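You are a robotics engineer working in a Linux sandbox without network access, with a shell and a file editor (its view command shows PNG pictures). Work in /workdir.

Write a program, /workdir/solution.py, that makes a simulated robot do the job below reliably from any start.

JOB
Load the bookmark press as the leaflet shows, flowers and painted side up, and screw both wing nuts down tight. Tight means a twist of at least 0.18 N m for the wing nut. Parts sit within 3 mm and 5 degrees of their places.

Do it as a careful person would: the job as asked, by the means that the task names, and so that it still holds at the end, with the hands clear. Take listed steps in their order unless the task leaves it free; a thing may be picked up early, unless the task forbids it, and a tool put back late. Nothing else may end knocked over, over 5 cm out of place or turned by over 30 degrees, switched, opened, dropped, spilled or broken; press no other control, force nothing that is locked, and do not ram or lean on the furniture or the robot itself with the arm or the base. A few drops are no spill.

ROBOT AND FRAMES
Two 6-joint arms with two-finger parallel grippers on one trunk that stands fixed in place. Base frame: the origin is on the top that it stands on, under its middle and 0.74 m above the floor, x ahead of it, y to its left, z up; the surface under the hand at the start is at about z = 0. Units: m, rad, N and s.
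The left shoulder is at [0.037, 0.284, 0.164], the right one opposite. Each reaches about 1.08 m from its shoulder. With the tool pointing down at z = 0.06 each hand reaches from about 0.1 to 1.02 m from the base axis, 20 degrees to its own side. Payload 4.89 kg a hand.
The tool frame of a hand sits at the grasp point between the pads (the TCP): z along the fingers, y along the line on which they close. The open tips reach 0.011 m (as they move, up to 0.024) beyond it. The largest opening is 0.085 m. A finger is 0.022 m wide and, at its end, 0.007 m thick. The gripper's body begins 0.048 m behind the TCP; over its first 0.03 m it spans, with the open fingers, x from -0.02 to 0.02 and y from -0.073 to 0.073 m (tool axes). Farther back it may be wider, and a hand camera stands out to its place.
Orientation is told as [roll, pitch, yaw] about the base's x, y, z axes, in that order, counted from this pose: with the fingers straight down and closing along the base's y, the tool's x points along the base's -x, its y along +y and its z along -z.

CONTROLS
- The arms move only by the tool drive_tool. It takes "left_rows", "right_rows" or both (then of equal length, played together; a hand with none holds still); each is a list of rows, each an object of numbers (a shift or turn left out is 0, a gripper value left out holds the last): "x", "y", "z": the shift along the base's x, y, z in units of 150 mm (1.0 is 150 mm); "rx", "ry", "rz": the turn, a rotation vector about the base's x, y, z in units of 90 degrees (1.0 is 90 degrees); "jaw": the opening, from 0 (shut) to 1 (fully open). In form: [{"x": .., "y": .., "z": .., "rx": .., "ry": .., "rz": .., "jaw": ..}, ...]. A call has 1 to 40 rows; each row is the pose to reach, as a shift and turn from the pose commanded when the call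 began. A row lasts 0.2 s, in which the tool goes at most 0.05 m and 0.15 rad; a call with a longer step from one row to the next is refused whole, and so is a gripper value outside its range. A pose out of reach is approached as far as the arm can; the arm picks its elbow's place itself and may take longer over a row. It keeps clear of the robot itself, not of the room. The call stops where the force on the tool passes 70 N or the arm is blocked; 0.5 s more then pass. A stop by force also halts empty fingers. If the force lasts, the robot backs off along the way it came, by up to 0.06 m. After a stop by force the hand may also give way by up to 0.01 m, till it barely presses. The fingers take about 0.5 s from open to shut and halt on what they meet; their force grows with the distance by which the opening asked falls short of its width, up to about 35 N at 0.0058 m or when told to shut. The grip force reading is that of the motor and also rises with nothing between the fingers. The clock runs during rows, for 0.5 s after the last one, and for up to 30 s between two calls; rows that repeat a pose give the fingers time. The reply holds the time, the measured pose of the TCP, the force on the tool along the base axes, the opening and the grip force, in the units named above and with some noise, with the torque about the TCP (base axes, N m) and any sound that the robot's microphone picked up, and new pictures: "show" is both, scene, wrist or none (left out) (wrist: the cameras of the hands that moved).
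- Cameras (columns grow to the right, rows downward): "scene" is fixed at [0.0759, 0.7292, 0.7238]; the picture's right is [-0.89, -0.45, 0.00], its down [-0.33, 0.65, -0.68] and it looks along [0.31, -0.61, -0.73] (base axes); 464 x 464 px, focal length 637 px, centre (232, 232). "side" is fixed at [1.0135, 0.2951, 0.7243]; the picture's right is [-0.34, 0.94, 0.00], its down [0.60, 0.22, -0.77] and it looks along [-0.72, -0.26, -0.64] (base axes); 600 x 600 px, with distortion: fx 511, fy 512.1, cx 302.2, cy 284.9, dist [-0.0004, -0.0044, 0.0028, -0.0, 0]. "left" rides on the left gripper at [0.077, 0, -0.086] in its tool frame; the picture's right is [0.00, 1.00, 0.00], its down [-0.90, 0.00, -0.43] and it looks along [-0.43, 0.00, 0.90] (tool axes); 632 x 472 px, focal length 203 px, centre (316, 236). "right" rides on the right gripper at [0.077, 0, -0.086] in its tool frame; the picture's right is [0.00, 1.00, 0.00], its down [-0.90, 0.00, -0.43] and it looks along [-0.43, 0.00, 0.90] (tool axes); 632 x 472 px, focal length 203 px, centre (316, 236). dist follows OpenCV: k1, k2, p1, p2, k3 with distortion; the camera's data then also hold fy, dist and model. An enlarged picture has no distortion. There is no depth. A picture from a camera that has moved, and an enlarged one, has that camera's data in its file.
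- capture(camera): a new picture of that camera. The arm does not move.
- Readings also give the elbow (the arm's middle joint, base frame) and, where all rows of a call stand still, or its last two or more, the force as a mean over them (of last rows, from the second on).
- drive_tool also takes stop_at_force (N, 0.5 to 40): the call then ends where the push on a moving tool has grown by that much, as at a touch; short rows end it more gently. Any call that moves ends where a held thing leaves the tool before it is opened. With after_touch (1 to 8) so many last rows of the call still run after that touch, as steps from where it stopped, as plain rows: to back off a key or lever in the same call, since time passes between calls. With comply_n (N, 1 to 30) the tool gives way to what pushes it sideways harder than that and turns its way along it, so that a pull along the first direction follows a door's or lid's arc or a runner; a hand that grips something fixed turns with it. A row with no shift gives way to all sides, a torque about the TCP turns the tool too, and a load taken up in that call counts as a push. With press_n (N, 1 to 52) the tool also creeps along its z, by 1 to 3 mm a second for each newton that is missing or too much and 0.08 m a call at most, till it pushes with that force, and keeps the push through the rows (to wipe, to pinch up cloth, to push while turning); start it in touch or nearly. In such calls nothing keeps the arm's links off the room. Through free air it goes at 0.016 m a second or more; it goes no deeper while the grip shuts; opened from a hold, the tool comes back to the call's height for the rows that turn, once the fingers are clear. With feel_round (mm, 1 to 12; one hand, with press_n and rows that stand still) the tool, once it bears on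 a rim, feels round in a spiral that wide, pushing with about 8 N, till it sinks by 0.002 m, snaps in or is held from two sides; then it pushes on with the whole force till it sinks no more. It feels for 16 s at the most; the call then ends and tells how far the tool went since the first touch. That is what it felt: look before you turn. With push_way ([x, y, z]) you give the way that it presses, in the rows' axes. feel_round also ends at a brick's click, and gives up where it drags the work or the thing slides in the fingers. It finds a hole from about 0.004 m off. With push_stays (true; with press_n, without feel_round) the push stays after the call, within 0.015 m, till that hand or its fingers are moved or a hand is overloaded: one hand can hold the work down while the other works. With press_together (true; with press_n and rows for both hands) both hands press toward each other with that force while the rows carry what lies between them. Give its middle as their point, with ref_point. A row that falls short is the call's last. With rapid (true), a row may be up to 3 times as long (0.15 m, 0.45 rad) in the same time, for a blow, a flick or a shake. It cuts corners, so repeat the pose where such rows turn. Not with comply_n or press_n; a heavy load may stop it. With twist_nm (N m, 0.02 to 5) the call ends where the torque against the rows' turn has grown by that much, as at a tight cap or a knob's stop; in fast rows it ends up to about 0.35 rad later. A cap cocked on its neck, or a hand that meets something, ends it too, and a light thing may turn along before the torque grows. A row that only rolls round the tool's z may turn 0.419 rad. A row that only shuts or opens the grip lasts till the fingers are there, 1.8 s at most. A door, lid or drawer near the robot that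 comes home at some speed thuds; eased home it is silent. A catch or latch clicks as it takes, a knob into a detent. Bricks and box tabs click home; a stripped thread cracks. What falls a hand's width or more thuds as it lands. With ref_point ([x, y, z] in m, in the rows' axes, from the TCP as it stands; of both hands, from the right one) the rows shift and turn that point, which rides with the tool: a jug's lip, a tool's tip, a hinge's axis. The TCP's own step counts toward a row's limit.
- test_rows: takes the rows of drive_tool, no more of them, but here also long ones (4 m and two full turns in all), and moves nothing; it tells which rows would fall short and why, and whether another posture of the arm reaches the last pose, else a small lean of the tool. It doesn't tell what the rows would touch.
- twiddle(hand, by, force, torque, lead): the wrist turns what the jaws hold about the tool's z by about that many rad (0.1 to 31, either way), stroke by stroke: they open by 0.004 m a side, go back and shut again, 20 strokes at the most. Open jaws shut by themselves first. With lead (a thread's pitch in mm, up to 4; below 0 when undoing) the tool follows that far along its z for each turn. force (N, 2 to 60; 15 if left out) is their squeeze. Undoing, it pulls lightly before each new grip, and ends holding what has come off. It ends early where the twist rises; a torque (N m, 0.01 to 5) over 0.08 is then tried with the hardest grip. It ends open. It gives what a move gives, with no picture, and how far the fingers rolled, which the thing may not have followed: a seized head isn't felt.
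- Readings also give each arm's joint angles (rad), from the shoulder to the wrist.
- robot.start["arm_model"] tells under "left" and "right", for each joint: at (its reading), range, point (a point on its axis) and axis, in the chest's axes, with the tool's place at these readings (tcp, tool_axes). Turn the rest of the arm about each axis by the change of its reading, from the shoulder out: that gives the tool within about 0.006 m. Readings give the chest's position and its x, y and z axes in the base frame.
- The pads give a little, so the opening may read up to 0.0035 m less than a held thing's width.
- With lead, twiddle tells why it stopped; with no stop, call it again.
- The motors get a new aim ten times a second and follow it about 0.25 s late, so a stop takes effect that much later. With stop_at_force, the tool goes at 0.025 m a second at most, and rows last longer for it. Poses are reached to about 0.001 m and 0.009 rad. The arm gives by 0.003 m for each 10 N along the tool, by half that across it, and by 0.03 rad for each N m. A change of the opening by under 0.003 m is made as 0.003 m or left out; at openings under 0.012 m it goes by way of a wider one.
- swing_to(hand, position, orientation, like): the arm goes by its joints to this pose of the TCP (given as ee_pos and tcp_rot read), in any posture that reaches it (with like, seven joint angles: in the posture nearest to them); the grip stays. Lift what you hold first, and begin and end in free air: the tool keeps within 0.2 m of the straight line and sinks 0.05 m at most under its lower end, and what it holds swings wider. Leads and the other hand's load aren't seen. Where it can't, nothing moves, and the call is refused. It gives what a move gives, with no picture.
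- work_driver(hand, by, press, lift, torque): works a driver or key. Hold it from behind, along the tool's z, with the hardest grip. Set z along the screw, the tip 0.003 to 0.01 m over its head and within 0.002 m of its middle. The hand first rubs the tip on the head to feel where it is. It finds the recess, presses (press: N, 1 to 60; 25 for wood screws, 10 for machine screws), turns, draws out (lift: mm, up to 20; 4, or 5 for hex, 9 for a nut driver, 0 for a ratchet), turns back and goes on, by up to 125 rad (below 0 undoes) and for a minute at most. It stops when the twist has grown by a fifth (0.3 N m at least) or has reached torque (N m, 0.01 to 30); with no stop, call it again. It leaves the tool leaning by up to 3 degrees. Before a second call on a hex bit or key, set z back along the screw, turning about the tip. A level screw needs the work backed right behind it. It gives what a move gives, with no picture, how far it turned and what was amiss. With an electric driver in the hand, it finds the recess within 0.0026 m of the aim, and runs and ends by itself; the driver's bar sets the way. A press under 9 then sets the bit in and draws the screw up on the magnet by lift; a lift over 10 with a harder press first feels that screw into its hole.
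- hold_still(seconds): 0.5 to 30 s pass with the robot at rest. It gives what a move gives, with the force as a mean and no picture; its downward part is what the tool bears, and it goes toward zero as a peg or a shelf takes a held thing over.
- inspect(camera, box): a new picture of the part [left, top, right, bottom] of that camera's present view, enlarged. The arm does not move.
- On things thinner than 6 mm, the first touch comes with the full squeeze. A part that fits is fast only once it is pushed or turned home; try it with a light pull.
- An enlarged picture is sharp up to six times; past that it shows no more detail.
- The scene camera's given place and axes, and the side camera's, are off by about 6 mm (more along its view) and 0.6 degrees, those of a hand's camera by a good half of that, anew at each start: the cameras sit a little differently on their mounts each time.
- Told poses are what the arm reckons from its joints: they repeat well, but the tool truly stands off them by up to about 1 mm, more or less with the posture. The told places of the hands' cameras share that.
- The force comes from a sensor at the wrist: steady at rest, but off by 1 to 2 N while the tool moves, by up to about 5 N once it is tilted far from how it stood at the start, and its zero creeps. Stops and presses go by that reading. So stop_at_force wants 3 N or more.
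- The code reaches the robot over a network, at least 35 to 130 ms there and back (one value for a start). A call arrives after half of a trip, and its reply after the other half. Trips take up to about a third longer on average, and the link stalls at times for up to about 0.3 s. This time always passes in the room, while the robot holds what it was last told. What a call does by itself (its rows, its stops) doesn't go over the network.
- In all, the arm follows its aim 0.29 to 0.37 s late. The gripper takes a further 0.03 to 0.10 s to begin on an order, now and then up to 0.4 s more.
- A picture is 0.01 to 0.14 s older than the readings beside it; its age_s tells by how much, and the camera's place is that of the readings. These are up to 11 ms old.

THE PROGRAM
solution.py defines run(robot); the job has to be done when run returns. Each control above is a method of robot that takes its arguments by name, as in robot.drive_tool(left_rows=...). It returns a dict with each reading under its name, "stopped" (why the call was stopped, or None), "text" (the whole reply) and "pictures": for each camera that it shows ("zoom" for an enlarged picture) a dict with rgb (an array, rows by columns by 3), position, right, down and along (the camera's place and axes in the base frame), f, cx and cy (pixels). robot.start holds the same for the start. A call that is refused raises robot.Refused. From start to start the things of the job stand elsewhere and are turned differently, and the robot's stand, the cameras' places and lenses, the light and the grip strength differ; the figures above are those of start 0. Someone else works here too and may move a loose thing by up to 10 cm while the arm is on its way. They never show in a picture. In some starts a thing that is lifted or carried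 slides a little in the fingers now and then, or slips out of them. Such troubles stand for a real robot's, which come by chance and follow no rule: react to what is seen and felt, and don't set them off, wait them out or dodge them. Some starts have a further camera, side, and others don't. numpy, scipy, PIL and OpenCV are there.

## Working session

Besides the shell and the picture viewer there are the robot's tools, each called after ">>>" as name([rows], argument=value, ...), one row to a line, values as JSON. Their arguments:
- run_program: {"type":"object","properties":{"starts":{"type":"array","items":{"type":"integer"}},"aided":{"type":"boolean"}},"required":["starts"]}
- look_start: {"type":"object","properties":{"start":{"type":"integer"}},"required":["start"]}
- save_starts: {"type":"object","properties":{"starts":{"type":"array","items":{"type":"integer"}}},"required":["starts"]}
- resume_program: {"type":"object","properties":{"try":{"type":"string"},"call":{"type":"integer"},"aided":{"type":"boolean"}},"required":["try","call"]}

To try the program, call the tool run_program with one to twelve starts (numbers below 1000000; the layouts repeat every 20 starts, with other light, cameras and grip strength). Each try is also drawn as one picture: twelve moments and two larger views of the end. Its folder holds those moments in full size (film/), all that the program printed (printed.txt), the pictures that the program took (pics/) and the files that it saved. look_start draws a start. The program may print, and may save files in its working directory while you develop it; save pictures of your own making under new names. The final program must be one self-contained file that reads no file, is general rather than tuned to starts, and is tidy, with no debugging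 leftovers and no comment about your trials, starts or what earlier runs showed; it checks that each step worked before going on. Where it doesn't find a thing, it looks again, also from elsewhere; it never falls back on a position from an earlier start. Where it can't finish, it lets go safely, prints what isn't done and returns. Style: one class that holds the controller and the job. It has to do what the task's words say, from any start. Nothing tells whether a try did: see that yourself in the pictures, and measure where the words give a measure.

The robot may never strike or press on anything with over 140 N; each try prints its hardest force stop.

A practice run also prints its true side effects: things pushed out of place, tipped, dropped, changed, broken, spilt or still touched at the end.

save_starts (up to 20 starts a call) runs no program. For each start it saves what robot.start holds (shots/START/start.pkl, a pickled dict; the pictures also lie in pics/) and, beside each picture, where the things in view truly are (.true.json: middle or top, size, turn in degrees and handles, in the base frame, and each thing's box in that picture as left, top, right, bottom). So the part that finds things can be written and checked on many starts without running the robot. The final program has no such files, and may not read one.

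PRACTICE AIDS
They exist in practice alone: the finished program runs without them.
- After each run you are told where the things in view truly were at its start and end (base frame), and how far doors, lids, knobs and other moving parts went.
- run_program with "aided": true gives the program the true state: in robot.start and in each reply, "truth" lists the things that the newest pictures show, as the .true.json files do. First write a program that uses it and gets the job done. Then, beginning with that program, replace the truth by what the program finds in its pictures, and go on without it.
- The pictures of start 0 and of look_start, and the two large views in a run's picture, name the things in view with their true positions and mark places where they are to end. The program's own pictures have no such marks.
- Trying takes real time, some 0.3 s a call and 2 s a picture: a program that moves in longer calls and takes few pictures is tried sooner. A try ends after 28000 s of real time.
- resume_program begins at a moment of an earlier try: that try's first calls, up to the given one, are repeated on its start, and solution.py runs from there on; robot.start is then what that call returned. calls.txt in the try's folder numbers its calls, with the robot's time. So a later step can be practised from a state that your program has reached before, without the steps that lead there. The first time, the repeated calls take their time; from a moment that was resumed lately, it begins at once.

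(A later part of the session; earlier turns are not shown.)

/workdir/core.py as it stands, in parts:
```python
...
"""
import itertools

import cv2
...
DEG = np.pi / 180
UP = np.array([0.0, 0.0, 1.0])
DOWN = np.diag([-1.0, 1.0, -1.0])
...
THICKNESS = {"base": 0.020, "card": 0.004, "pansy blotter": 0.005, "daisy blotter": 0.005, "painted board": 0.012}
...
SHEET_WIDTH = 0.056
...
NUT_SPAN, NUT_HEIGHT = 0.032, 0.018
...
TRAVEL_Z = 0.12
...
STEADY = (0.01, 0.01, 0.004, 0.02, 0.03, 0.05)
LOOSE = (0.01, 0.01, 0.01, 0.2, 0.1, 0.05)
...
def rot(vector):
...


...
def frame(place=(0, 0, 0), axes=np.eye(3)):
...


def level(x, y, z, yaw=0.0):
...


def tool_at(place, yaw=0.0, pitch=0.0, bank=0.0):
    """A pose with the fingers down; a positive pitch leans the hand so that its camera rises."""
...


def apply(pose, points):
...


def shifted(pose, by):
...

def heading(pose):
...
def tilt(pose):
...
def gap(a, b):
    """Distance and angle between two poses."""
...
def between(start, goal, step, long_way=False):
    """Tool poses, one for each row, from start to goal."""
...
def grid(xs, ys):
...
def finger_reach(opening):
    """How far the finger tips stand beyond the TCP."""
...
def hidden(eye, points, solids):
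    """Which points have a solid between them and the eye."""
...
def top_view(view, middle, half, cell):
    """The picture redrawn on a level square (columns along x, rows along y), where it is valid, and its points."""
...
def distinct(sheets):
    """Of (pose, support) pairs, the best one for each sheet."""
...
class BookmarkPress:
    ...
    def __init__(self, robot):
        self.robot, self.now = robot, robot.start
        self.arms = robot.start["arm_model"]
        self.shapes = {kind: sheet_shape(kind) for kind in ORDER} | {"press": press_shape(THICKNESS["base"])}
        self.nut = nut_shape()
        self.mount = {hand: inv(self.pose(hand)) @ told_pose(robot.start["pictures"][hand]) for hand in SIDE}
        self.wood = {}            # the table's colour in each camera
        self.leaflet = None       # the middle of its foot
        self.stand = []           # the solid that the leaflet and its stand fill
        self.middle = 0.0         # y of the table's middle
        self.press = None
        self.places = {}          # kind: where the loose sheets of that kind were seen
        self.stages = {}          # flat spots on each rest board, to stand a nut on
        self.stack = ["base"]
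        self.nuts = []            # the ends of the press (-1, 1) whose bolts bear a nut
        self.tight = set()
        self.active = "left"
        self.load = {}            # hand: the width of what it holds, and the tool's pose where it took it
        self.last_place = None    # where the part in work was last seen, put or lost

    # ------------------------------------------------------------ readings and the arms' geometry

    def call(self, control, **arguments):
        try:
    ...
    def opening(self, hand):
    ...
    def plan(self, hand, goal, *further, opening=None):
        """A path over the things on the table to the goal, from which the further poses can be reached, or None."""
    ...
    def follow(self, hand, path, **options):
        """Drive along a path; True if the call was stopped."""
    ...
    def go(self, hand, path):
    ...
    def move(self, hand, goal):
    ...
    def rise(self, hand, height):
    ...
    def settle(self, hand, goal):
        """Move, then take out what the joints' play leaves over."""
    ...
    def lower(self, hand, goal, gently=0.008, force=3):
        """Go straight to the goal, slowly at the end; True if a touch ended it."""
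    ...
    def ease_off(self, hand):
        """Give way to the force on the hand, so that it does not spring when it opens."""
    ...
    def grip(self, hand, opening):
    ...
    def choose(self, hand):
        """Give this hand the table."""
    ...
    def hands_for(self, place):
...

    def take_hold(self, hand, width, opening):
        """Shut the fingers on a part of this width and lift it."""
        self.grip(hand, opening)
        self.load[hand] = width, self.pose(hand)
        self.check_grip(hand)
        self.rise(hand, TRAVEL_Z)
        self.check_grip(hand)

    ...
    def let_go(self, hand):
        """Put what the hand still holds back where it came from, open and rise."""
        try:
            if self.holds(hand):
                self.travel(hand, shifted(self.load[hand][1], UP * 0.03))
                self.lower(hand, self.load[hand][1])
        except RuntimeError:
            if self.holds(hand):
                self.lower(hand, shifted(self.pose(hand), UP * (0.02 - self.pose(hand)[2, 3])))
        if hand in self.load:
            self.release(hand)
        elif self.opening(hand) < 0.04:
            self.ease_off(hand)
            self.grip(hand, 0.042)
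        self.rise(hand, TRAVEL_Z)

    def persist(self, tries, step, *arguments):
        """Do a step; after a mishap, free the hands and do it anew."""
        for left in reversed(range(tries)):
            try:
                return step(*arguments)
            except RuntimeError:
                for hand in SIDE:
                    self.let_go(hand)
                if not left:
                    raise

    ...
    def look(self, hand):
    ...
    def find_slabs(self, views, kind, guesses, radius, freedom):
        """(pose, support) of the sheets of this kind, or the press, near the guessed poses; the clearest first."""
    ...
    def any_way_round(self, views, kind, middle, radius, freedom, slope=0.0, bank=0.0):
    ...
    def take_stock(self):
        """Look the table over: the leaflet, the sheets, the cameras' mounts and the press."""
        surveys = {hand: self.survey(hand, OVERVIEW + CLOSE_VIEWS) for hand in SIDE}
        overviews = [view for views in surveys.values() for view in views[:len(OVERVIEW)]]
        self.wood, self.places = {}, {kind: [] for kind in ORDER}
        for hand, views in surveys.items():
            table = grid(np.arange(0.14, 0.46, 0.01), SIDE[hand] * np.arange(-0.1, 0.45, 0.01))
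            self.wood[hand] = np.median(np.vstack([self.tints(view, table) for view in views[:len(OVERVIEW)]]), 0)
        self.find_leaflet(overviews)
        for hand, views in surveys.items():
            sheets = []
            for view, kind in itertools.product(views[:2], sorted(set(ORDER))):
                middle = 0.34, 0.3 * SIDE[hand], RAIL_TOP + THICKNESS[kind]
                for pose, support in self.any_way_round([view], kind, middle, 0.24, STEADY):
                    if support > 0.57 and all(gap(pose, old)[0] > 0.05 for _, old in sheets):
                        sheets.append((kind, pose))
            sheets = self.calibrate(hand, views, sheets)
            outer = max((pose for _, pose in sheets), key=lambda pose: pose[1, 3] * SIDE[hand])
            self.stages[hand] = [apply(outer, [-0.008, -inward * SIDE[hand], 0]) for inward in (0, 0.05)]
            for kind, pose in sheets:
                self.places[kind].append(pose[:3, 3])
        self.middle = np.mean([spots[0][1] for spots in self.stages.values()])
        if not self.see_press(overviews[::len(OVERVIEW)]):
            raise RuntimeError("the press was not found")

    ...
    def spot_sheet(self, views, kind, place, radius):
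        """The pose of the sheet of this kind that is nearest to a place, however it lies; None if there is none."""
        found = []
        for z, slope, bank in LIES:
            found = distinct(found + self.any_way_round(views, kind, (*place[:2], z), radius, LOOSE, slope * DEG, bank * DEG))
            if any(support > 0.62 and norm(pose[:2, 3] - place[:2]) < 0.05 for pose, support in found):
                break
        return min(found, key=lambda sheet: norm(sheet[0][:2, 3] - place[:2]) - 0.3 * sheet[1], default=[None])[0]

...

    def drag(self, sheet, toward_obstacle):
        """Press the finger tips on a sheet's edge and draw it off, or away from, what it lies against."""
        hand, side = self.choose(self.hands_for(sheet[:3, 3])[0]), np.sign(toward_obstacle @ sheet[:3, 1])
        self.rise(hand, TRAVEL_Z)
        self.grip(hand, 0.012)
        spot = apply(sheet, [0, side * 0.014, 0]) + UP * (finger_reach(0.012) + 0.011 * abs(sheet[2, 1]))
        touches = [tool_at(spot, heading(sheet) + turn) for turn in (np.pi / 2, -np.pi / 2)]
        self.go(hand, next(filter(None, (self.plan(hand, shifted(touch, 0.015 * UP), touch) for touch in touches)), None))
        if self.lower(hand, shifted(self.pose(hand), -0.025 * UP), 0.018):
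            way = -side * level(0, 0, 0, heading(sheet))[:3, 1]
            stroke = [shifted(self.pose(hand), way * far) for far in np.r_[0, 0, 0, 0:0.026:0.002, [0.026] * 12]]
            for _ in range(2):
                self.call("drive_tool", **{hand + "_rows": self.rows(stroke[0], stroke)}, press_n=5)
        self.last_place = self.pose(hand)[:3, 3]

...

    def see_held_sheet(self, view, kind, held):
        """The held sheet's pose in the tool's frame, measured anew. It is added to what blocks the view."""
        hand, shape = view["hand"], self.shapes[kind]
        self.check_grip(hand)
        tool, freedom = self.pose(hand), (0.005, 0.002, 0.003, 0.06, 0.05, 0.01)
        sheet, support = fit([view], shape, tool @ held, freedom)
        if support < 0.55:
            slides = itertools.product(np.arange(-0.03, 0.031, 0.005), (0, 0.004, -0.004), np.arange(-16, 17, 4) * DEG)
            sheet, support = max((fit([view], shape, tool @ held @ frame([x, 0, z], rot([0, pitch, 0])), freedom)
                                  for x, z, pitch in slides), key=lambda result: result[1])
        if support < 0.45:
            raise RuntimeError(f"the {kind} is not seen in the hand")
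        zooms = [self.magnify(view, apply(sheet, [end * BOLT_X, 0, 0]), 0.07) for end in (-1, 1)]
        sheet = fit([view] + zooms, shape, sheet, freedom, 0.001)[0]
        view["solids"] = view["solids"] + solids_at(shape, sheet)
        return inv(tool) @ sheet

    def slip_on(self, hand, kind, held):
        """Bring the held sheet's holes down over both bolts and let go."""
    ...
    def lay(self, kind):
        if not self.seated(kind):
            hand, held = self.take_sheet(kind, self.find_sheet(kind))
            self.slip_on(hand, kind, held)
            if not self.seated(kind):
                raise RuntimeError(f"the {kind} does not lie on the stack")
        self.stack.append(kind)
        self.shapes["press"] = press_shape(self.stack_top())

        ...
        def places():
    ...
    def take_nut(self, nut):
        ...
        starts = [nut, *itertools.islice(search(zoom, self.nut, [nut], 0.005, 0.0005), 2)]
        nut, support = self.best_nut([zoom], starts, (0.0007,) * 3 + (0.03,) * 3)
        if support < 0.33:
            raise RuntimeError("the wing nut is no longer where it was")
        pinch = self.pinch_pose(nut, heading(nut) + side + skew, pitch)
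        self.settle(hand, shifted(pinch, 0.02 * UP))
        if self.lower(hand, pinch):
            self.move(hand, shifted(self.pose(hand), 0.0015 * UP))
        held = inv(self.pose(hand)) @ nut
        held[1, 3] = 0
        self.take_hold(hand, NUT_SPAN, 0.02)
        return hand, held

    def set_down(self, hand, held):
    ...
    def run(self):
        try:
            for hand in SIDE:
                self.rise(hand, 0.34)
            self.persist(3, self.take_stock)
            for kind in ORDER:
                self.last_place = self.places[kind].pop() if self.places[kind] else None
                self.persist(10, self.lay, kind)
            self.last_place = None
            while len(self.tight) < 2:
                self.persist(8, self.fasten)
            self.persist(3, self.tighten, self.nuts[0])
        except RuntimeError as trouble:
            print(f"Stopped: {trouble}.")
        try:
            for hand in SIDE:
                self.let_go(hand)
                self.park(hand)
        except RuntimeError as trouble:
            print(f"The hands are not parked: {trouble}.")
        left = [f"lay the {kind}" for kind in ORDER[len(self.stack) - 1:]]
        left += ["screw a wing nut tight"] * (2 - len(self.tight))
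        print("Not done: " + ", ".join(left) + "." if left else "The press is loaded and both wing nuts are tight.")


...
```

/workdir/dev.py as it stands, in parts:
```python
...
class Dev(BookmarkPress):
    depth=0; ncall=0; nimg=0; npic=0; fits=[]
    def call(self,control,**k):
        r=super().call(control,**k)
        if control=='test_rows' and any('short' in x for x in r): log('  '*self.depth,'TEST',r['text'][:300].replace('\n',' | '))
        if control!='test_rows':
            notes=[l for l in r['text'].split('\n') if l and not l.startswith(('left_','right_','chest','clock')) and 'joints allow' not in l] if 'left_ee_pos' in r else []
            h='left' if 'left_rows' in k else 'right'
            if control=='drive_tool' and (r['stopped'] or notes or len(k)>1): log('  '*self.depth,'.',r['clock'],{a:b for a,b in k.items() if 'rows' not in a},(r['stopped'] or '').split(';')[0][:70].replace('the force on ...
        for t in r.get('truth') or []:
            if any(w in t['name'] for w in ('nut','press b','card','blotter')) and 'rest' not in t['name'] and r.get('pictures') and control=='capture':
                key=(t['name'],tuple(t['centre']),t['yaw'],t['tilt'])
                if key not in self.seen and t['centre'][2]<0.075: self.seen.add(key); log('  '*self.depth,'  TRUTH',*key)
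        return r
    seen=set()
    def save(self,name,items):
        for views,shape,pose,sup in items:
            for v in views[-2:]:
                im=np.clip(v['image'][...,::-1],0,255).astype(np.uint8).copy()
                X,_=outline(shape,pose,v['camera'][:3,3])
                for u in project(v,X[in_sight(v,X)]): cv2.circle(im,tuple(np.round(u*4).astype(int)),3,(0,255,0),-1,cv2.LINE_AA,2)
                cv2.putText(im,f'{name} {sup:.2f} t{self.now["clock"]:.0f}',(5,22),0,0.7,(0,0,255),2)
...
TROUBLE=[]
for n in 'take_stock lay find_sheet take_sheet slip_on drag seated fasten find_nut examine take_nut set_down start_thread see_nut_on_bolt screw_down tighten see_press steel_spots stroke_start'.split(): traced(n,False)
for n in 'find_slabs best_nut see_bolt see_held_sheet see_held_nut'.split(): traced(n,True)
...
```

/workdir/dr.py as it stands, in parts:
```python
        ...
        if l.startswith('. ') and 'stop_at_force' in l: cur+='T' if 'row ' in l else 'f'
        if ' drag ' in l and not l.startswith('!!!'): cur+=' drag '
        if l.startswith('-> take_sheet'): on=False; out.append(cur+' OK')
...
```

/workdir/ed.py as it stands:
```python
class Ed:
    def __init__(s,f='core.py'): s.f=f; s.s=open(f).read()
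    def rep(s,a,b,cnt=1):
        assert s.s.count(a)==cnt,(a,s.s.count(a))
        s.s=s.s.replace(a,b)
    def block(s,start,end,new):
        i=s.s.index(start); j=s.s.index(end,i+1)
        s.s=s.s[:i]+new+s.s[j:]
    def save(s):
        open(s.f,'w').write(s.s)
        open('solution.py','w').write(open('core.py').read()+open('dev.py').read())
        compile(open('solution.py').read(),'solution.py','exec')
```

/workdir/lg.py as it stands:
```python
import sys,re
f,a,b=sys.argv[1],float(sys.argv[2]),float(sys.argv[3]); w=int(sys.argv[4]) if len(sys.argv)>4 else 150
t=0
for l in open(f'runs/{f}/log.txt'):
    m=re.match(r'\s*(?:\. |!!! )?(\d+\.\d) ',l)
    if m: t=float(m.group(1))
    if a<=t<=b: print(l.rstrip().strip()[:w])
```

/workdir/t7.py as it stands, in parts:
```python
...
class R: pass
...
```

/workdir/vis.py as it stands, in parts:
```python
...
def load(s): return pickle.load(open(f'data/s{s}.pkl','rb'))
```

```bash
cd /workdir; python3 - <<'E'
from ed import Ed
e=Ed()
e.block('''    def drag(self, sheet, toward_obstacle):''','''    def see_held_sheet(''','''    def shove(self, kind, sheet):
        """Push a sheet lengthwise by its short edge, so that an end comes clear of what it lies against."""
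        def cramp(end):
            x, y, _ = apply(sheet, [end * 0.145, 0, 0])
            return 5 * max(0, 0.13 - x, x + 0.03 - self.leaflet[0, 3]) - norm([x, y] - self.press[:2, 3])

        hand = self.choose(self.hands_for(sheet[:3, 3])[0])
        self.rise(hand, TRAVEL_Z)
        self.grip(hand, 0.012)
        for end, far in zip(sorted((-1, 1), key=cramp), (0.06, 0.09)):
            way = end * level(0, 0, 0, heading(sheet))[:3, 0]
            edge = apply(sheet, [-end * 0.095, -0.008 * np.sign(sheet[2, 1]) * (abs(sheet[2, 1]) > 0.1), -THICKNESS[kind]])
            starts = [tool_at(edge - 0.016 * way + UP * (finger_reach(0.012) - 0.003), heading(sheet) + turn)
                      for turn in (0, np.pi)]
            paths = (self.plan(hand, shifted(start, 0.025 * UP), shifted(start, 0.003 * UP + far * way)) for start in starts)
            path = next(filter(None, paths), None)
            if path is None:
                continue
            self.go(hand, path)
            if self.lower(hand, shifted(path[-1], -0.025 * UP), 0.012):
                self.move(hand, shifted(self.pose(hand), 0.001 * UP))
            start = self.pose(hand)
            blocked = self.follow(hand, between(start, shifted(start, far * way), 0.003), stop_at_force=4)
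            pushed = max(0, gap(start, self.pose(hand))[0] - 0.005)
            sheet = shifted(sheet, pushed * way)
            self.move(hand, shifted(self.pose(hand), -0.003 * way))
            self.rise(hand, TRAVEL_Z)
            if not blocked or pushed > 0.03:
                break
        self.last_place = sheet[:3, 3]

    def take_sheet(self, kind, sheet):
        """Pinch a sheet by its long edges and lift it. Returns the hand and the sheet's pose in the tool's frame.

        The open finger tips feel for room beside the sheet, in its middle and then at its ends.
        """
        def pinch(short):
            tool = sheet @ frame([along, 0, -THICKNESS[kind] / 2], rot([-upright * np.arcsin(sheet[2, 1]), 0, 0]) @ DOWN)
            return tool @ frame([0, 0, THICKNESS[kind] + 0.0026 - grip_depth(tool) - short])

        def grip_depth(tool):
            edges = apply(inv(tool) @ sheet, [[along, y * SHEET_WIDTH / 2, 0] for y in (-1, 1)])
            return finger_reach(width + 0.008) - edges[:, 2].max()

        def look_again():
            for pose, _ in self.find_slabs([self.look(hand)], kind, [sheet], 0.008, STEADY)[:1]:
                return pose if tilt(pose) > 0.03 else level(*pose[:3, 3], heading(pose))
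            raise RuntimeError(f"the {kind} is no longer where it was")

        bank, tried = abs(np.arcsin(sheet[2, 1])), False
        for hand in self.hands_for(sheet[:3, 3]):
            for upright, place in itertools.product((0, 1) if 0.1 < bank < 0.55 else (0,), (0, 0.078, -0.078)):
                width = SHEET_WIDTH * np.cos(upright * bank) + THICKNESS[kind] * np.sin(upright * bank)
                self.grip(self.choose(hand), width + 0.008)
                for _ in range(2):
                    along = place * np.sign(np.cos(heading(sheet) - 0.8)) or 0.008
                    path = self.plan(hand, pinch(0.05), pinch(0))
                    if path:
                        break
                    sheet = sheet @ level(0, 0, 0, np.pi)
                else:
                    continue
                self.go(hand, path)
                sheet, tried = look_again(), True
                self.settle(hand, pinch(0.02))
                self.lower(hand, pinch(0), 0.012)
                if grip_depth(self.pose(hand)) > (0.0045 if bank > 0.2 and not upright else 0.002):
                    self.move(hand, self.pose(hand) @ frame([0, 0, finger_reach(width + 0.008) - finger_reach(width)]))
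                    return hand, self.take_hold(hand, sheet, width, width - 0.007, self.free_rails)
                self.move(hand, pinch(0.05))
            if tried:
                break
        self.shove(kind, sheet)
        raise RuntimeError(f"the fingers found no room beside the {kind}")

''')
e.block('''    def take_hold(self, hand, width, opening):''','''    def persist(self''','''    def take_hold(self, hand, part, width, opening, rests=()):
        """Shut the fingers on a part of this width and lift it. Returns its pose in the tool's frame."""
        held = inv(self.pose(hand)) @ part
        self.grip(hand, opening)
        self.load[hand] = {"width": width, "held": held, "rests": [*rests, part]}
        self.check_grip(hand)
        self.rise(hand, TRAVEL_Z)
        self.check_grip(hand)
        return held

    def holds(self, hand):
        return hand in self.load and abs(self.opening(hand) - self.load[hand]["width"]) < 0.004

    def check_grip(self, hand):
        if not self.holds(hand):
            raise RuntimeError(f"the {hand} hand does not hold its part")

    def release(self, hand):
        """Open the fingers clear of the part, and note where it is left."""
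        self.last_place = apply(self.pose(hand), self.load.pop(hand)["held"][:3, 3])
        self.grip(hand, float(np.clip(self.opening(hand) + 0.014, 0.042, 0.085)))

    def put_back(self, hand):
        """Lower the held part onto the first of its resting places that the hand can reach."""
        for rest, turn in itertools.product(self.load[hand]["rests"], (0, np.pi)):
            tool = rest @ level(0, 0, 0, turn) @ inv(self.load[hand]["held"])
            path = self.plan(hand, shifted(tool, 0.035 * UP), tool)
            if path:
                self.go(hand, path)
                self.lower(hand, tool, 0.02)
                return
        self.lower(hand, shifted(self.pose(hand), UP * (0.02 - self.pose(hand)[2, 3])))

    def let_go(self, hand):
        """Put down what the hand still holds, open and rise."""
        with contextlib.suppress(RuntimeError):
            if self.holds(hand):
                self.put_back(hand)
        if hand in self.load:
            self.release(hand)
        elif self.opening(hand) < 0.04:
            self.ease_off(hand)
            self.grip(hand, 0.042)
        self.rise(hand, TRAVEL_Z)

''')
e.rep("import itertools\n","import contextlib\nimport itertools\n")
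e.rep('''        held = inv(self.pose(hand)) @ nut
        held[1, 3] = 0
        self.take_hold(hand, NUT_SPAN, 0.02)
        return hand, held
''','''        return hand, self.take_hold(hand, nut, NUT_SPAN, 0.02)
''')
e.rep('''        held = inv(self.pose(hand)) @ part
        self.grip(hand, opening)
''','''        held = inv(self.pose(hand)) @ part
        held[1, 3] *= abs(held[2, 1]) > 0.1 and width > NUT_SPAN
        self.grip(hand, opening)
''') if False else None
e.rep('''        self.release(hand)
        self.last_place = apply(self.pose(hand), held[:3, 3])
''','''        self.release(hand)
''')
e.rep('''        self.load = {}            # hand: the width of what it holds, and the tool's pose where it took it
''','''        self.free_rails = []      # poses on the rails that sheets have been taken from
        self.load = {}            # hand: the width of what it holds, its pose in the tool's frame and where it may rest
''')
e.rep("self.places[kind].append(pose[:3, 3])","self.places[kind].append(pose)")
e.rep('''                self.last_place = self.places[kind].pop() if self.places[kind] else None
''','''                self.last_place = None
                if self.places[kind]:
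                    self.free_rails.insert(0, self.places[kind].pop())
                    self.last_place = self.free_rails[0][:3, 3]
''')
e.rep('''            self.slip_on(hand, kind, held)
            if not self.seated''','''            if abs(held[0, 3]) > 0.03 or abs(held[2, 1]) > 0.08:
                raise RuntimeError(f"the {kind} has to be taken anew, squarely and in its middle")
            self.slip_on(hand, kind, held)
            if not self.seated''')
e.rep('''            found = distinct(found + self.any_way_round(views, kind, (*place[:2], z), radius, LOOSE, slope * DEG, bank * DEG))
''','''            matches = self.any_way_round(views, kind, (*place[:2], z), radius, LOOSE, slope * DEG, bank * DEG)
            found = distinct(found + [match for match in matches if possible(match[0])])
''')
e.rep('''however it lies; None if there is none."""
        found = []
''','''however it lies; None if there is none."""
        def possible(pose):
            corners = apply(pose, grid((-0.088, 0.088), (-0.021, 0.021)))
            return corners[:, 2].min() > 0 and not hidden(views[0]["camera"][:3, 3], corners, self.stand).any()

        found = []
''')
e.rep("self.persist(10, self.lay, kind)","self.persist(12, self.lay, kind)")
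e.save()
d=Ed('dev.py')
d.rep("slip_on drag seated","slip_on shove put_back seated")
d.rep('''    seen=set()
''','''    seen=set(); nsp=0
    def spot_sheet(self,views,kind,place,radius):
        r=super().spot_sheet(views,kind,place,radius)
        T=self.now.get('truth')
        if T and (r is None or tilt(r)>0.12 or r[2,3]<0.012) and self.nsp<12:
            vs=[dict(v,image=cv2.imencode('.png',np.clip(v['image']+.5,0,255).astype(np.uint8))[1]) for v in views]
            pickle.dump(dict(views=vs,kind=kind,place=place,truth=T,press=self.press,stack=list(self.stack),wood=self.wood,stand=self.stand,found=r),open(f'spot{self.nsp:02d}.pkl','wb')); self.nsp+=1
        return r
''')
d.save()
E
sed -i "s/' drag '/' shove '/g" dr.py
cat core.py dev.py exp_drop2.py > solution.py
```

```text
(no output)
```

>>> run_program(starts=[1,8,10,12], aided=true)

```text
start 1: the program ran to its end; ended at 822 s after 666 calls; force stops 7, the hardest at 70 N; side effects: none; picture: runs/027_start1/film.png
truly, at the start (base frame, m): bookmark press base middle [0.302, 0.061, 0.031], turned -112.0 degrees; corrugated card middle [0.313, 0.275, 0.021], turned 0.0 degrees; pansy blotter middle [0.334, -0.338, 0.022], turned 4.0 degrees; corrugated card middle [0.329, -0.254, 0.021], turned 4.0 degrees; daisy blotter middle [0.314, 0.443, 0.022], turned 0.0 degrees; corrugated card middle [0.314, 0.359, 0.021], turned 0.0 degrees; painted press board middle [0.324, -0.17, 0.025], turned 4.0 degrees; wing nut middle [0.102, 0.225, 0.007], turned -131.0 degrees; wing nut middle [0.37, -0.081, 0.007], turned 98.0 degrees; bookmark press leaflet middle [0.563, 0.036, 0.133], turned -88.0 degrees; pencil sharpener crank middle [0.887, -0.21, 0.119], turned to -0.0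 degrees (shut 0.0, open 360.0); brush washer plug middle [0.774, 0.2, 0.06], turned 90.0 degrees; card rest board middle [0.281, 0.359, 0.01], turned -90.0 degrees; paint tube middle [0.89, -0.07, 0.064], turned 80.0 degrees; brush washer cord middle [0.813, 0.195, 0.009]; bud vase middle [0.8, 0.0, 0.067], turned 0.0 degrees
truly, at the end (base frame, m): bookmark press base middle [0.302, 0.061, 0.031], turned -111.0 degrees; corrugated card middle [0.313, 0.275, 0.021], turned 0.0 degrees; pansy blotter middle [0.324, -0.069, 0.012], turned 7.0 degrees; corrugated card middle [0.301, 0.061, 0.022], turned -111.0 degrees; daisy blotter middle [0.314, 0.443, 0.022], turned 0.0 degrees; corrugated card middle [0.314, 0.359, 0.021], turned 0.0 degrees; painted press board middle [0.318, -0.122, 0.018], turned 7.0 degrees; wing nut middle [0.102, 0.225, 0.007], turned -131.0 degrees; wing nut middle [0.363, -0.05, 0.007], turned 108.0 degrees
truly, parts that move: pencil sharpener crank turns from 0 (shut) to 360 (open) degrees: -0 at the start, -0 to -0 on the way, -0 at the end
Stopped: stopped in row 2 (right hand): the force on the tool passed its limit at 70 N (the readings are from after the stop); the commanded pose is now the measured one.
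Not done: lay the pansy blotter, lay the card, lay the daisy blotter, lay the card, lay the painted board, screw a wing nut tight, screw a wing nut tight.
234 take_sheet: the fingers found no room beside the card; 293 take_sheet: the fingers found no room beside the card; 355 shove: the left hand fell short of its goal; 406 lay: the card has to be taken anew, squarely and in its middle; 548 take_sheet: stopped in row 2 (right hand): the force on the tool passed its limit at 70 N (the readings are from after the stop); the commanded pose is now the measured one; 565 take_sheet: stopped in row 2 (right hand): the force on the tool passed its limit at 70 N (the readings are from after the stop); the commanded pose is now the measured one; 583 take_sheet: stopped in row 2 (right hand): the force on the tool passed its limit at 70 N (the readings a

start 8: the program ran to its end; ended at 670 s after 536 calls; force stops 0; side effects: none; picture: runs/027_start8/film.png
truly, at the start (base frame, m): bookmark press base middle [0.261, -0.128, 0.031], turned -155.0 degrees; corrugated card middle [0.332, 0.104, 0.021], turned 6.0 degrees; pansy blotter middle [0.317, -0.481, 0.022], turned -6.0 degrees; corrugated card middle [0.325, -0.397, 0.021], turned -6.0 degrees; daisy blotter middle [0.316, 0.271, 0.022], turned 6.0 degrees; corrugated card middle [0.324, 0.187, 0.021], turned 6.0 degrees; painted press board middle [0.333, -0.313, 0.025], turned -6.0 degrees; wing nut middle [0.361, 0.004, 0.007], turned -10.0 degrees; wing nut middle [0.196, -0.42, 0.016], turned -82.0 degrees; bookmark press leaflet middle [0.568, -0.1, 0.133], turned -91.0 degrees; brush washer plug middle [0.774, 0.05, 0.06], turned 90.0 degrees; card rest board middle [0.291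, 0.184, 0.01], turned -84.0 degrees; bud vase middle [0.8, -0.15, 0.067], turned 0.0 degrees; brush washer cord middle [0.813, 0.045, 0.009]; lid rest board middle [0.505, 0.0, -0.164], turned -90.0 degrees
truly, at the end (base frame, m): bookmark press base middle [0.259, -0.123, 0.031], turned -157.0 degrees; corrugated card middle [0.332, 0.104, 0.021], turned 6.0 degrees; pansy blotter middle [0.152, -0.236, 0.003], turned 19.0 degrees; corrugated card middle [0.26, -0.123, 0.022], turned 23.0 degrees; daisy blotter middle [0.316, 0.271, 0.022], turned 6.0 degrees; corrugated card middle [0.324, 0.187, 0.021], turned 6.0 degrees; painted press board middle [0.333, -0.314, 0.025], turned -5.0 degrees; wing nut middle [0.361, 0.004, 0.007], turned -10.0 degrees; wing nut middle [0.195, -0.419, 0.016], turned -82.0 degrees
truly, parts that move: pencil sharpener shavings tray slides from 0 (shut) to 55 (open) mm: 0 at the start, 0 to 0 on the way, 0 at the end
Stopped: the fingers found no room beside the pansy blotter.
Not done: lay the pansy blotter, lay the card, lay the daisy blotter, lay the card, lay the painted board, screw a wing nut tight, screw a wing nut tight.
341 take_sheet: the pansy blotter is no longer where it was; 393 take_sheet: the fingers found no room beside the pansy blotter; 449 take_sheet: the fingers found no room beside the pansy blotter; 479 take_sheet: the fingers found no room beside the pansy blotter; 508 take_sheet: the fingers found no room beside the pansy blotter; 539 take_sheet: the fingers found no room beside the pansy blotter; 570 take_sheet: the fingers found no room beside the pansy blotter; 600 take_sheet: the fingers found no room beside the pansy blotter; 631 take_sheet: the fingers found no room beside the pansy blotter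; 661 take_sheet: the fingers found no room beside the pansy blotter

start 10: the program ran to its end; ended at 1033 s after 802 calls; force stops 0; side effects: none; picture: runs/027_start10/film.png
truly, at the start (base frame, m): bookmark press base middle [0.354, 0.027, 0.031], turned -56.0 degrees; corrugated card middle [0.316, 0.258, 0.021], turned -11.0 degrees; pansy blotter middle [0.383, -0.304, 0.022], turned 3.0 degrees; corrugated card middle [0.378, -0.22, 0.021], turned 3.0 degrees; daisy blotter middle [0.349, 0.423, 0.022], turned -11.0 degrees; corrugated card middle [0.333, 0.34, 0.021], turned -11.0 degrees; painted press board middle [0.373, -0.136, 0.025], turned 3.0 degrees; wing nut middle [0.266, 0.159, 0.007], turned -109.0 degrees; wing nut middle [0.164, -0.162, 0.007], turned 48.0 degrees; bookmark press leaflet middle [0.612, 0.075, 0.133], turned -89.0 degrees; brush washer plug middle [0.824, 0.2, 0.06], turned 90.0 degrees; pencil sharpener crank middle [0.937, -0.21, 0.119], turned to -0.0 degrees (shut 0.0, open 360.0); pencil sharpener shavings tray middle [0.876, -0.21, 0.021], slid to 0.0 (shut 0.0, open 0.055); blotter rest board middle [0.345, -0.222, 0.01], turned -87.0 degrees; brush washer cord middle [0.863, 0.195, 0.009]
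truly, at the end (base frame, m): bookmark press base middle [0.354, 0.027, 0.031], turned -56.0 degrees; corrugated card middle [0.354, 0.026, 0.031], turned -56.0 degrees; pansy blotter middle [0.353, 0.027, 0.026], turned -56.0 degrees; corrugated card middle [0.354, 0.027, 0.022], turned -56.0 degrees; daisy blotter middle [0.354, 0.026, 0.035], turned -56.0 degrees; corrugated card middle [0.354, 0.027, 0.04], turned -56.0 degrees; painted press board middle [0.354, 0.027, 0.048], turned -56.0 degrees; wing nut middle [0.266, 0.156, 0.007], turned -110.0 degrees; wing nut middle [0.164, -0.162, 0.007], turned 48.0 degrees
truly, parts that move: pencil sharpener crank turns from 0 (shut) to 360 (open) degrees: -0 at the start, -0 to -0 on the way, -0 at the end; pencil sharpener shavings tray slides from 0 (shut) to 55 (open) mm: 0 at the start, 0 to 0 on the way, 0 at the end
The press is loaded and both wing nuts are tight.
301 lay: the pansy blotter has to be taken anew, squarely and in its middle; 476 take_sheet: the card is no longer where it was; 778 lay: the card has to be taken anew, squarely and in its middle; 972 lay: the painted board does not lie on the stack

start 12: the program ran to its end; ended at 1349 s after 1060 calls; force stops 0; side effects: none; picture: runs/027_start12/film.png
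truly, at the start (base frame, m): bookmark press base middle [0.363, 0.03, 0.031], turned -86.0 degrees; corrugated card middle [0.347, 0.245, 0.021], turned 12.0 degrees; pansy blotter middle [0.388, -0.319, 0.022], turned 0.0 degrees; corrugated card middle [0.388, -0.235, 0.021], turned 0.0 degrees; daisy blotter middle [0.312, 0.409, 0.022], turned 12.0 degrees; corrugated card middle [0.329, 0.327, 0.021], turned 12.0 degrees; painted press board middle [0.388, -0.151, 0.025], turned 0.0 degrees; wing nut middle [0.256, 0.118, 0.007], turned 113.0 degrees; wing nut middle [0.194, -0.157, 0.007], turned 83.0 degrees; bookmark press leaflet middle [0.609, 0.078, 0.133], turned -89.0 degrees; pencil sharpener crank middle [0.937, -0.21, 0.119], turned to -0.0 degrees (shut 0.0, open 360.0); blotter rest board middle [0.355, -0.235, 0.01], turned -90.0 degrees; bud vase middle [0.85, 0.0, 0.067], turned 0.0 degrees; brush washer bowl middle [0.96, 0.202, 0.083], turned 90.0 degrees; brush washer scrub mat middle [0.96, 0.2, 0.057], turned to -0.0 degrees (shut 0.0, open 360.0); paint tube middle [0.94, -0.01, 0.064], turned 90.0 degrees
truly, at the end (base frame, m): bookmark press base middle [0.363, 0.03, 0.031], turned -86.0 degrees; corrugated card middle [0.336, 0.166, 0.002], turned 14.0 degrees; pansy blotter middle [0.363, 0.031, 0.026], turned -86.0 degrees; corrugated card middle [0.363, 0.031, 0.022], turned -86.0 degrees; daisy blotter middle [0.363, 0.03, 0.035], turned 94.0 degrees; corrugated card middle [0.363, 0.03, 0.031], turned -85.0 degrees; painted press board middle [0.388, -0.151, 0.025], turned 0.0 degrees; wing nut middle [0.254, 0.102, 0.007], turned 87.0 degrees; wing nut middle [0.194, -0.157, 0.007], turned 83.0 degrees
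truly, parts that move: pencil sharpener crank turns from 0 (shut) to 360 (open) degrees: -0 at the start, -0 to -0 on the way, -0 at the end; brush washer scrub mat turns from 0 (shut) to 360 (open) degrees: -0 at the start, -0 to -0 on the way, -0 at the end
Stopped: the fingers found no room beside the card.
Not done: lay the card, lay the painted board, screw a wing nut tight, screw a wing nut tight.
534 take_sheet: the fingers found no room beside the daisy blotter; 590 take_sheet: the fingers found no room beside the daisy blotter; 633 lay: the daisy blotter has to be taken anew, squarely and in its middle; 846 take_sheet: the fingers found no room beside the card; 901 take_sheet: the fingers found no room beside the card; 946 take_sheet: the fingers found no room beside the card; 1000 take_sheet: the fingers found no room beside the card; 1044 take_sheet: the fingers found no room beside the card; 1099 take_sheet: the fingers found no room beside the card; 1143 take_sheet: the fingers found no room beside the card; 1197 take_sheet: the fingers found no room beside the card; 1242 take_
```

```bash
cd /workdir; python3 dr.py 027_start1 027_start8 027_start12 | cut -c1-900; python3 lg.py 027_start1 215 560 140 | grep -E "TRUTH (cor|pan|pai)|shove|stop_at_force': 4|passed|put_back" | head -32; echo; python3 lg.py 027_start12 790 1060 140 | grep -E "TRUTH corr|shove|stop_at_force': 4" | head -24; python3 mont.py v/a.png 3 400 runs/027_start1/film/*1[01]*.png runs/027_start8/film/*11*.png 2>&1 | tail -1; ls runs/027_start1/film | head -20
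```

```text
027_start1 105 car z31.0 t14.7 f OK | 144 car z16.4 t23.8 TTTTTT shove ff X rs found no room beside the card | 244 car z3.9 t2.3 TTT shove Tf X rs found no room beside the card | 304 car z4.3 t0.9 TTT shove TT X left hand fell short of its goal | 367 car z4.0 t0.2 TTT OK | 540 pan z14.1 t18.6  X ded pose is now the measured one | 558 pan z14.5 t19.7  X ded pose is now the measured one | 576 pan z15.1 t19.8  X ded pose is now the measured one | 593 pan z15.1 t19.6  X ded pose is now the measured one | 610 pan z14.9 t20.1  X ded pose is now the measured one | 628 pan z14.4 t19.9  X ded pose is now the measured one | 645 pan z14.6 t20.0 TTTT X lotter is no longer where it was | 701 pan z14.2 t18.9 T X lotter is no longer where it was | 736 pan z14.3 t22.6 TT X lotter is no longer where it was | 779 pan z16.2 t20.9 TT X ded pose is now the measured one
027_start8 118 car z24.1 t0.6 T OK | 160 car z24.2 t1.0 T OK | 288 pan z16.2 t23.6 TTT X lotter is no longer where it was | 351 pan z6.3 t2.1 TT shove Tf X no room beside the pansy blotter | 404 pan z5.5 t0.6 TT shove Tf X no room beside the pansy blotter | 461 pan z5.6 t0.8 T shove  X no room beside the pansy blotter | 491 pan z5.0 t1.0 T shove  X no room beside the pansy blotter | 520 pan z5.3 t0.9 T shove  X no room beside the pansy blotter | 551 pan z5.3 t0.9 T shove  X no room beside the pansy blotter | 582 pan z5.6 t0.9 T shove  X no room beside the pansy blotter | 612 pan z5.2 t1.2 T shove  X no room beside the pansy blotter | 642 pan z5.0 t1.1 T shove  X no room beside the pansy blotter
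027_start12 114 car z24.0 t1.0 T OK | 239 pan z29.5 t0.2 T OK | 272 pan z29.5 t0.1 T OK | 388 car z33.0 t0.3 T OK | 466 dai z10.3 t9.6 TTTT shove Tf X no room beside the daisy blotter | 546 dai z4.4 t0.8 TT shove Tf X no room beside the daisy blotter | 603 dai z5.3 t0.5 TT OK | 698 dai z38.0 t0.1 T OK | 776 car z14.0 t21.4 TTTT shove ff X rs found no room beside the card | 858 car z4.1 t0.8 TT shove Tf X rs found no room beside the card | 912 car z4.7 t1.0 T shove Tf X rs found no room beside the card | 957 car z4.4 t1.6 TT shove Tf X rs found no room beside the card | 1011 car z4.4 t0.4 T shove Tf X rs found no room beside the card | 1056 car z4.2 t1.3 TT shove Tf X rs found no room beside the card | 1110 car z4.3 t0.3 T shove Tf X rs found no room beside the card | 1155 car z4.0 t1.6 TT shove Tf X rs found no room beside the card | 1209 car z4.4 t0.2 T shove Tf X rs found no room besid
217.1 shove card [352.2 35.6 15.8 h68.0 t23.5]
. 231.1 {'stop_at_force': 4}  [0.3768, 0.0803, 0.0301] 1.187 F [0.1, 0.1, -0.5] Mz 0.0 w 0.0124 []
TRUTH corrugated card (0.353, 0.016, 0.002) 67.0 0
275.9 shove card [352.9 16.5 3.4 h67.3 t0.0]
. 290.8 {'stop_at_force': 4}  [0.3727, 0.0631, 0.0248] 1.168 F [0.1, -0.3, -0.2] Mz -0.01 w 0.0124 []
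TRUTH corrugated card (0.333, -0.035, 0.002) 67.0 0
TRUTH corrugated card (0.336, -0.036, 0.002) 66.0 0
338.2 shove card [335.5 -35.9 3.8 h66.1 t0.0]
. 349.4 {'stop_at_force': 4} row 4 (left hand): F by as much [0.3783, 0.0616, 0.0249] 1.145 F [0.0, -0.6, -0.5] Mz 0.0 w 0.012 []
!!! 354.6 shove the left hand fell short of its goal
TRUTH pansy blotter (0.334, -0.339, 0.022) 4.0 0
TRUTH corrugated card (0.335, -0.038, 0.002) 66.0 0
TRUTH painted press board (0.323, -0.172, 0.025) 4.0 0
405.7 put_back left
TRUTH corrugated card (0.327, -0.255, 0.021) -176.0 0
TRUTH corrugated card (0.302, 0.061, 0.073) -112.0 0
. 467.2 {'stop_at_force': 4}  [0.3036, 0.0698, 0.0708] 1.199 F [0.4, -0.4, -0.1] Mz -0.02 w 0.056 []
TRUTH corrugated card (0.301, 0.061, 0.027) -111.0 0
TRUTH corrugated card (0.301, 0.061, 0.022) -111.0 0
TRUTH pansy blotter (0.33, -0.258, 0.022) -2.0 0
TRUTH pansy blotter (0.331, -0.09, 0.012) -7.0 20
. 547.7 {} row 2 (right hand): the force on the tool passed its limit  [0.3363, -0.1046, 0.0557] -0.126 F [0.3, -1.2, 4.3] Mz 0.02 w 0.064 [
!!! 547.7 take_sheet stopped in row 2 (right hand): the force on the tool passed its limit at 70 N (the readings are from after the stop); t

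828.7 shove card [359.6 187.2 14.2 h6.0 t21.8]
. 843.6 {'stop_at_force': 4}  [0.411, 0.1868, 0.0283] 0.11 F [-0.6, 0.0, -0.3] Mz 0.01 w 0.012 []
TRUTH corrugated card (0.333, 0.167, 0.002) 17.0 0
884.2 shove card [333.2 166.3 4.5 h17.1 t0.0]
. 898.8 {'stop_at_force': 4}  [0.2849, 0.1508, 0.0249] 0.3 F [-1.1, 0.0, 0.0] Mz 0.02 w 0.0116 []
TRUTH corrugated card (0.387, 0.181, 0.002) 17.0 0
928.4 shove card [386.4 180.3 4.1 h16.4 t0.0]
. 943.2 {'stop_at_force': 4}  [0.4361, 0.1948, 0.0254] 0.279 F [-0.7, 0.0, -0.2] Mz 0.0 w 0.0123 []
TRUTH corrugated card (0.334, 0.166, 0.002) 16.0 0
983.0 shove card [334.3 165.5 3.1 h15.8 t0.0]
. 997.1 {'stop_at_force': 4}  [0.2854, 0.1512, 0.0252] 0.274 F [-1.2, -0.2, -0.4] Mz -0.01 w 0.012 []
TRUTH corrugated card (0.388, 0.178, 0.002) 15.0 0
1026.8 shove card [388.0 178.3 4.0 h14.9 t0.0]
. 1041.3 {'stop_at_force': 4}  [0.4373, 0.1912, 0.0255] 0.262 F [-0.7, 0.3, 0.1] Mz -0.02 w 0.0116 []
TRUTH corrugated card (0.335, 0.164, 0.002) 15.0 0
00_0s.png
01_41s.png
02_76s.png
03_113s.png
04_144s.png
05_202s.png
06_252s.png
07_348s.png
08_436s.png
09_602s.png
10_712s.png
11_822s.png
```

```bash
cd /workdir; python3 - <<'E'
import pickle,cv2,glob,numpy as np
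ims=[]
for r in ('027_start1','027_start8','027_start12'):
    fs=sorted(glob.glob(f'runs/{r}/spot*.pkl'))
    for f in (fs[1 if r!='027_start1' else 4],fs[-1]):
        e=pickle.load(open(f,'rb')); im=cv2.imdecode(e['views'][0]['image'],1)[...,::-1]
        ims.append(cv2.resize(im[0:400,60:580],(520,400)))
cv2.imwrite('v/a.png',np.vstack([np.hstack(ims[0::2]),np.hstack(ims[1::2])]))
E
```

```text
(no output)
```

View /workdir/v/a.png

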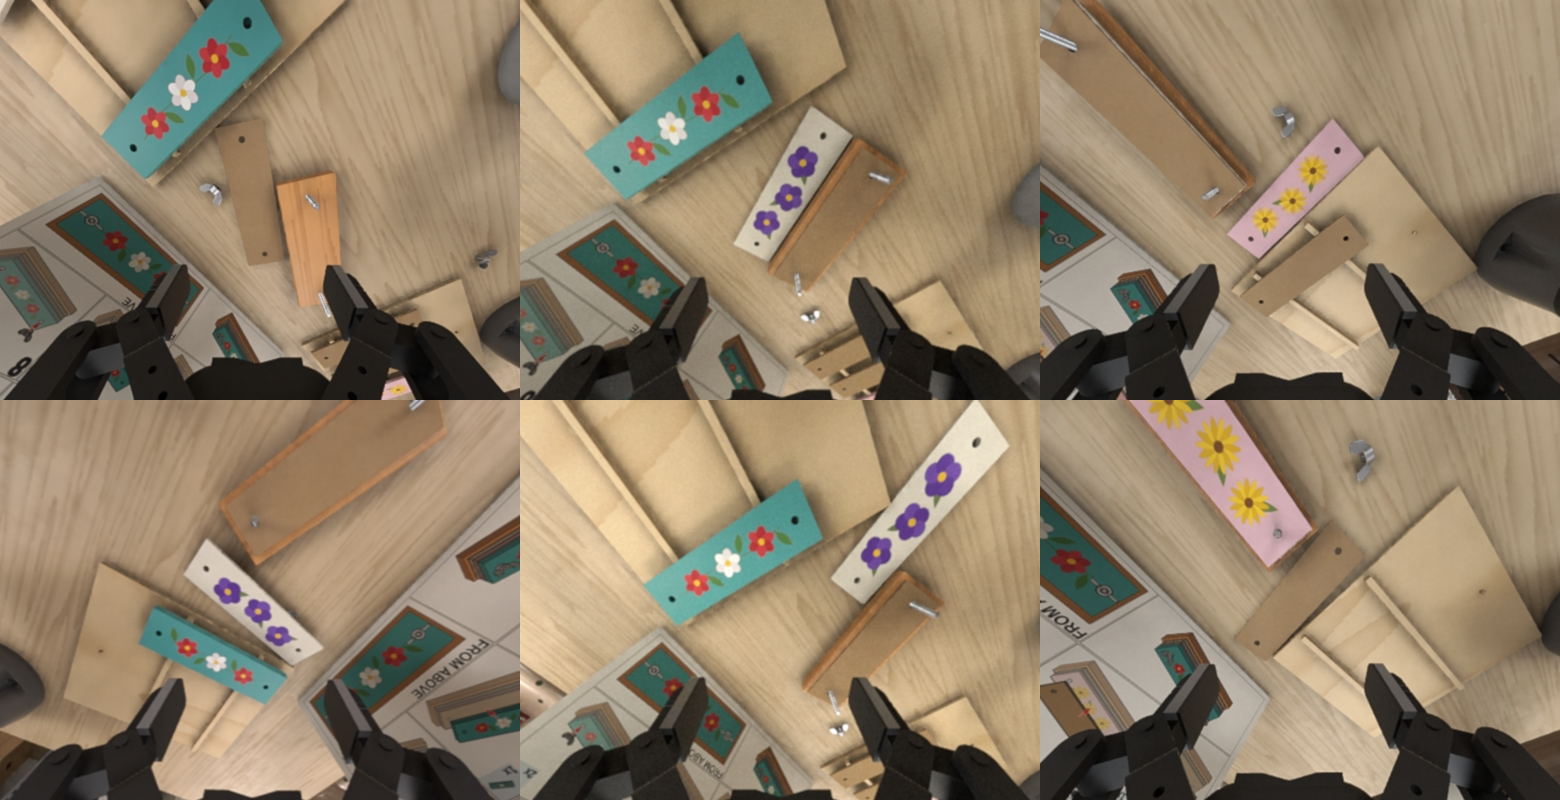

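```bash
cd /workdir; cat t7.py | head -30; python3 - <<'E'
import pickle,numpy as np
d=pickle.load(open('data/s0.pkl','rb')); print(type(d), d.keys() if isinstance(d,dict) else len(d))
x=d if not isinstance(d,dict) else d[list(d)[0]]
print(type(x),len(x)); y=x[0] if isinstance(x,(list,tuple)) else x; print(y.keys() if isinstance(y,dict) else type(y))
import json,glob
for s in range(20):
    T=[]
    for f in glob.glob(f'shots/{s}/pics/*.true.json'):
        j=json.load(open(f)); T+=j if isinstance(j,list) else j.get('things',j)
    B={t['name']:t for t in T if 'rest board' in t['name'] and t['centre'][2]>0}
    S={tuple(t['centre']):t for t in T if t['size'][0]==0.19}
    o=[]
    for b in B.values():
        a=np.radians(b['yaw']+90); R=np.array([[np.cos(a),np.sin(a)],[-np.sin(a),np.cos(a)]])
        L=sorted([tuple(np.round(R@(np.array(c)[:2]-b['centre'][:2])*1000).astype(int))+(int(t['yaw']-b['yaw']-90),) for c,t in S.items() if abs(c[1]-b['centre'][1])<0.13],key=lambda v:v[1])
        o.append(str([tuple(map(int,l)) for l in L]).replace(' ',''))
    if s%5==0: print(s,o)
E
```

```text
import pickle,numpy as np,sys
import core
from core import *
class R: pass
res={}
_ls=core.least_squares
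def ls(*a,**k):
    r=_ls(*a,**k); res['m']=np.median(np.abs(r.fun)); res['rms']=np.sqrt(np.mean(np.minimum(r.fun**2,1))); return r
core.least_squares=ls
CAM=frame([0.077,0,-0.086],np.column_stack([[0,1,0],[-0.9028,0,-0.4301],[-0.4301,0,0.9028]]))
for s in range(0,8):
    d=pickle.load(open(f'data/s{s}.pkl','rb'))['data']
    r=R(); r.start=pickle.load(open(f'shots/{s}/start.pkl','rb'))
    for hand,side in SIDE.items():
        out=[]
        for mode in (0,1):
            b=BookmarkPress(r); views=[]
            for e in d:
                if e['hand']==hand and e['tag']=='survey':
                    v=b.view(hand,e['pic']); v['solids']=solids_at(gripper_shape(0.085),e['tool'])
                    if mode: v['told']=v['camera']=e['tool']@CAM
                    views.append(v)
            table=np.array([[x,y*side,0] for x in np.arange(0.14,0.46,0.01) for y in np.arange(-0.1,0.45,0.01)])
            b.wood[hand]=np.median(np.vstack([b.tints(v,table) for v in views[:3]]),0)
            sheets=[]
            for kind in sorted(set(ORDER)):
                for pose in b.any_way_round(views[0],kind,0.34,0.3*side,RAIL_TOP,0.24):
                    if all(gap(pose,o)[0]>0.05 for _,o in sheets): sheets.append((kind,pose))
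            b.calibrate(hand,views,sheets); out.append((round(res['m'],3),round(res['rms'],3)))
        print(s,hand,len(views),len(sheets),out)
<class 'dict'> dict_keys(['data', 'known'])
<class 'list'> 21
dict_keys(['hand', 'pic', 'tag', 'tool', 'jaw', 'truth'])
0 ['[(32,-84,0),(33,0,0),(33,84,0)]', '[(33,-85,0),(33,-1,0),(33,84,0)]']Traceback (most recent call last):
  File "<stdin>", line 11, in <module>
KeyError: 'size'
```

```bash
cd /workdir; python3 - <<'E'
import pickle,numpy as np,json,glob,cv2
from core import *
for s in range(20):
    T=[]
    for f in glob.glob(f'shots/{s}/pics/*.true.json'):
        j=json.load(open(f)); T+=j if isinstance(j,list) else j.get('things',j)
    T=[t for t in T if 'size' in t]
    B={t['name']:t for t in T if 'rest board' in t['name'] and t['centre'][2]>0}
    S={tuple(t['centre']):t for t in T if t['size'][0]==0.19}
    o=[]
    for b in B.values():
        a=np.radians(b['yaw']+90); R=np.array([[np.cos(a),np.sin(a)],[-np.sin(a),np.cos(a)]])
        L=sorted([tuple(np.round(R@(np.array(c)[:2]-b['centre'][:2])*1000).astype(int))+(int(t['yaw']-b['yaw']-90),) for c,t in S.items() if abs(c[1]-b['centre'][1])<0.13],key=lambda v:v[1])
        o.append(str([tuple(map(int,l)) for l in L]).replace(' ',''))
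    if s%4==0: print(s,o)
# top view of an emptied rest board
e=pickle.load(open(sorted(glob.glob('runs/027_start1/spot*.pkl'))[-1],'rb'))
ims=[]
for v in e['views']:
    v=dict(v,image=cv2.imdecode(v['image'],1).astype(np.float32))
    b=[t for t in e['truth'] if t['name']=='blotter rest board'][0]
    im,valid,_=top_view(v,np.array([*b['centre'][:2],0.019]),0.17,0.0007)
    M=cv2.getRotationMatrix2D((im.shape[1]/2,im.shape[0]/2),b['yaw']+90,1); im=cv2.warpAffine(im,M,im.shape[1::-1])[...,::-1].copy()
    for k in range(-15,16): cv2.line(im,(int(im.shape[1]/2+k*0.01/0.0007),0),(int(im.shape[1]/2+k*0.01/0.0007),25 if k%5==0 else 10),(0,0,255),1)
    ims.append(im)
cv2.imwrite('v/a.png',np.hstack(ims))
E
```

```text
0 ['[(32,-84,0),(33,0,0),(33,84,0)]', '[(33,-85,0),(33,-1,0),(33,84,0)]']
4 ['[(33,-84,0),(33,0,0),(33,84,0)]', '[(31,-84,0),(32,0,0),(34,84,0)]']
8 ['[(32,-84,0),(33,0,0),(34,84,0)]']
12 ['[(33,-84,0),(33,0,0),(33,84,0)]']
16 ['[(33,-84,0),(34,0,0),(34,83,0)]'][ WARN:0@0.394] global loadsave.cpp:1063 imwrite_ Unsupported depth image for selected encoder is fallbacked to CV_8U.
```

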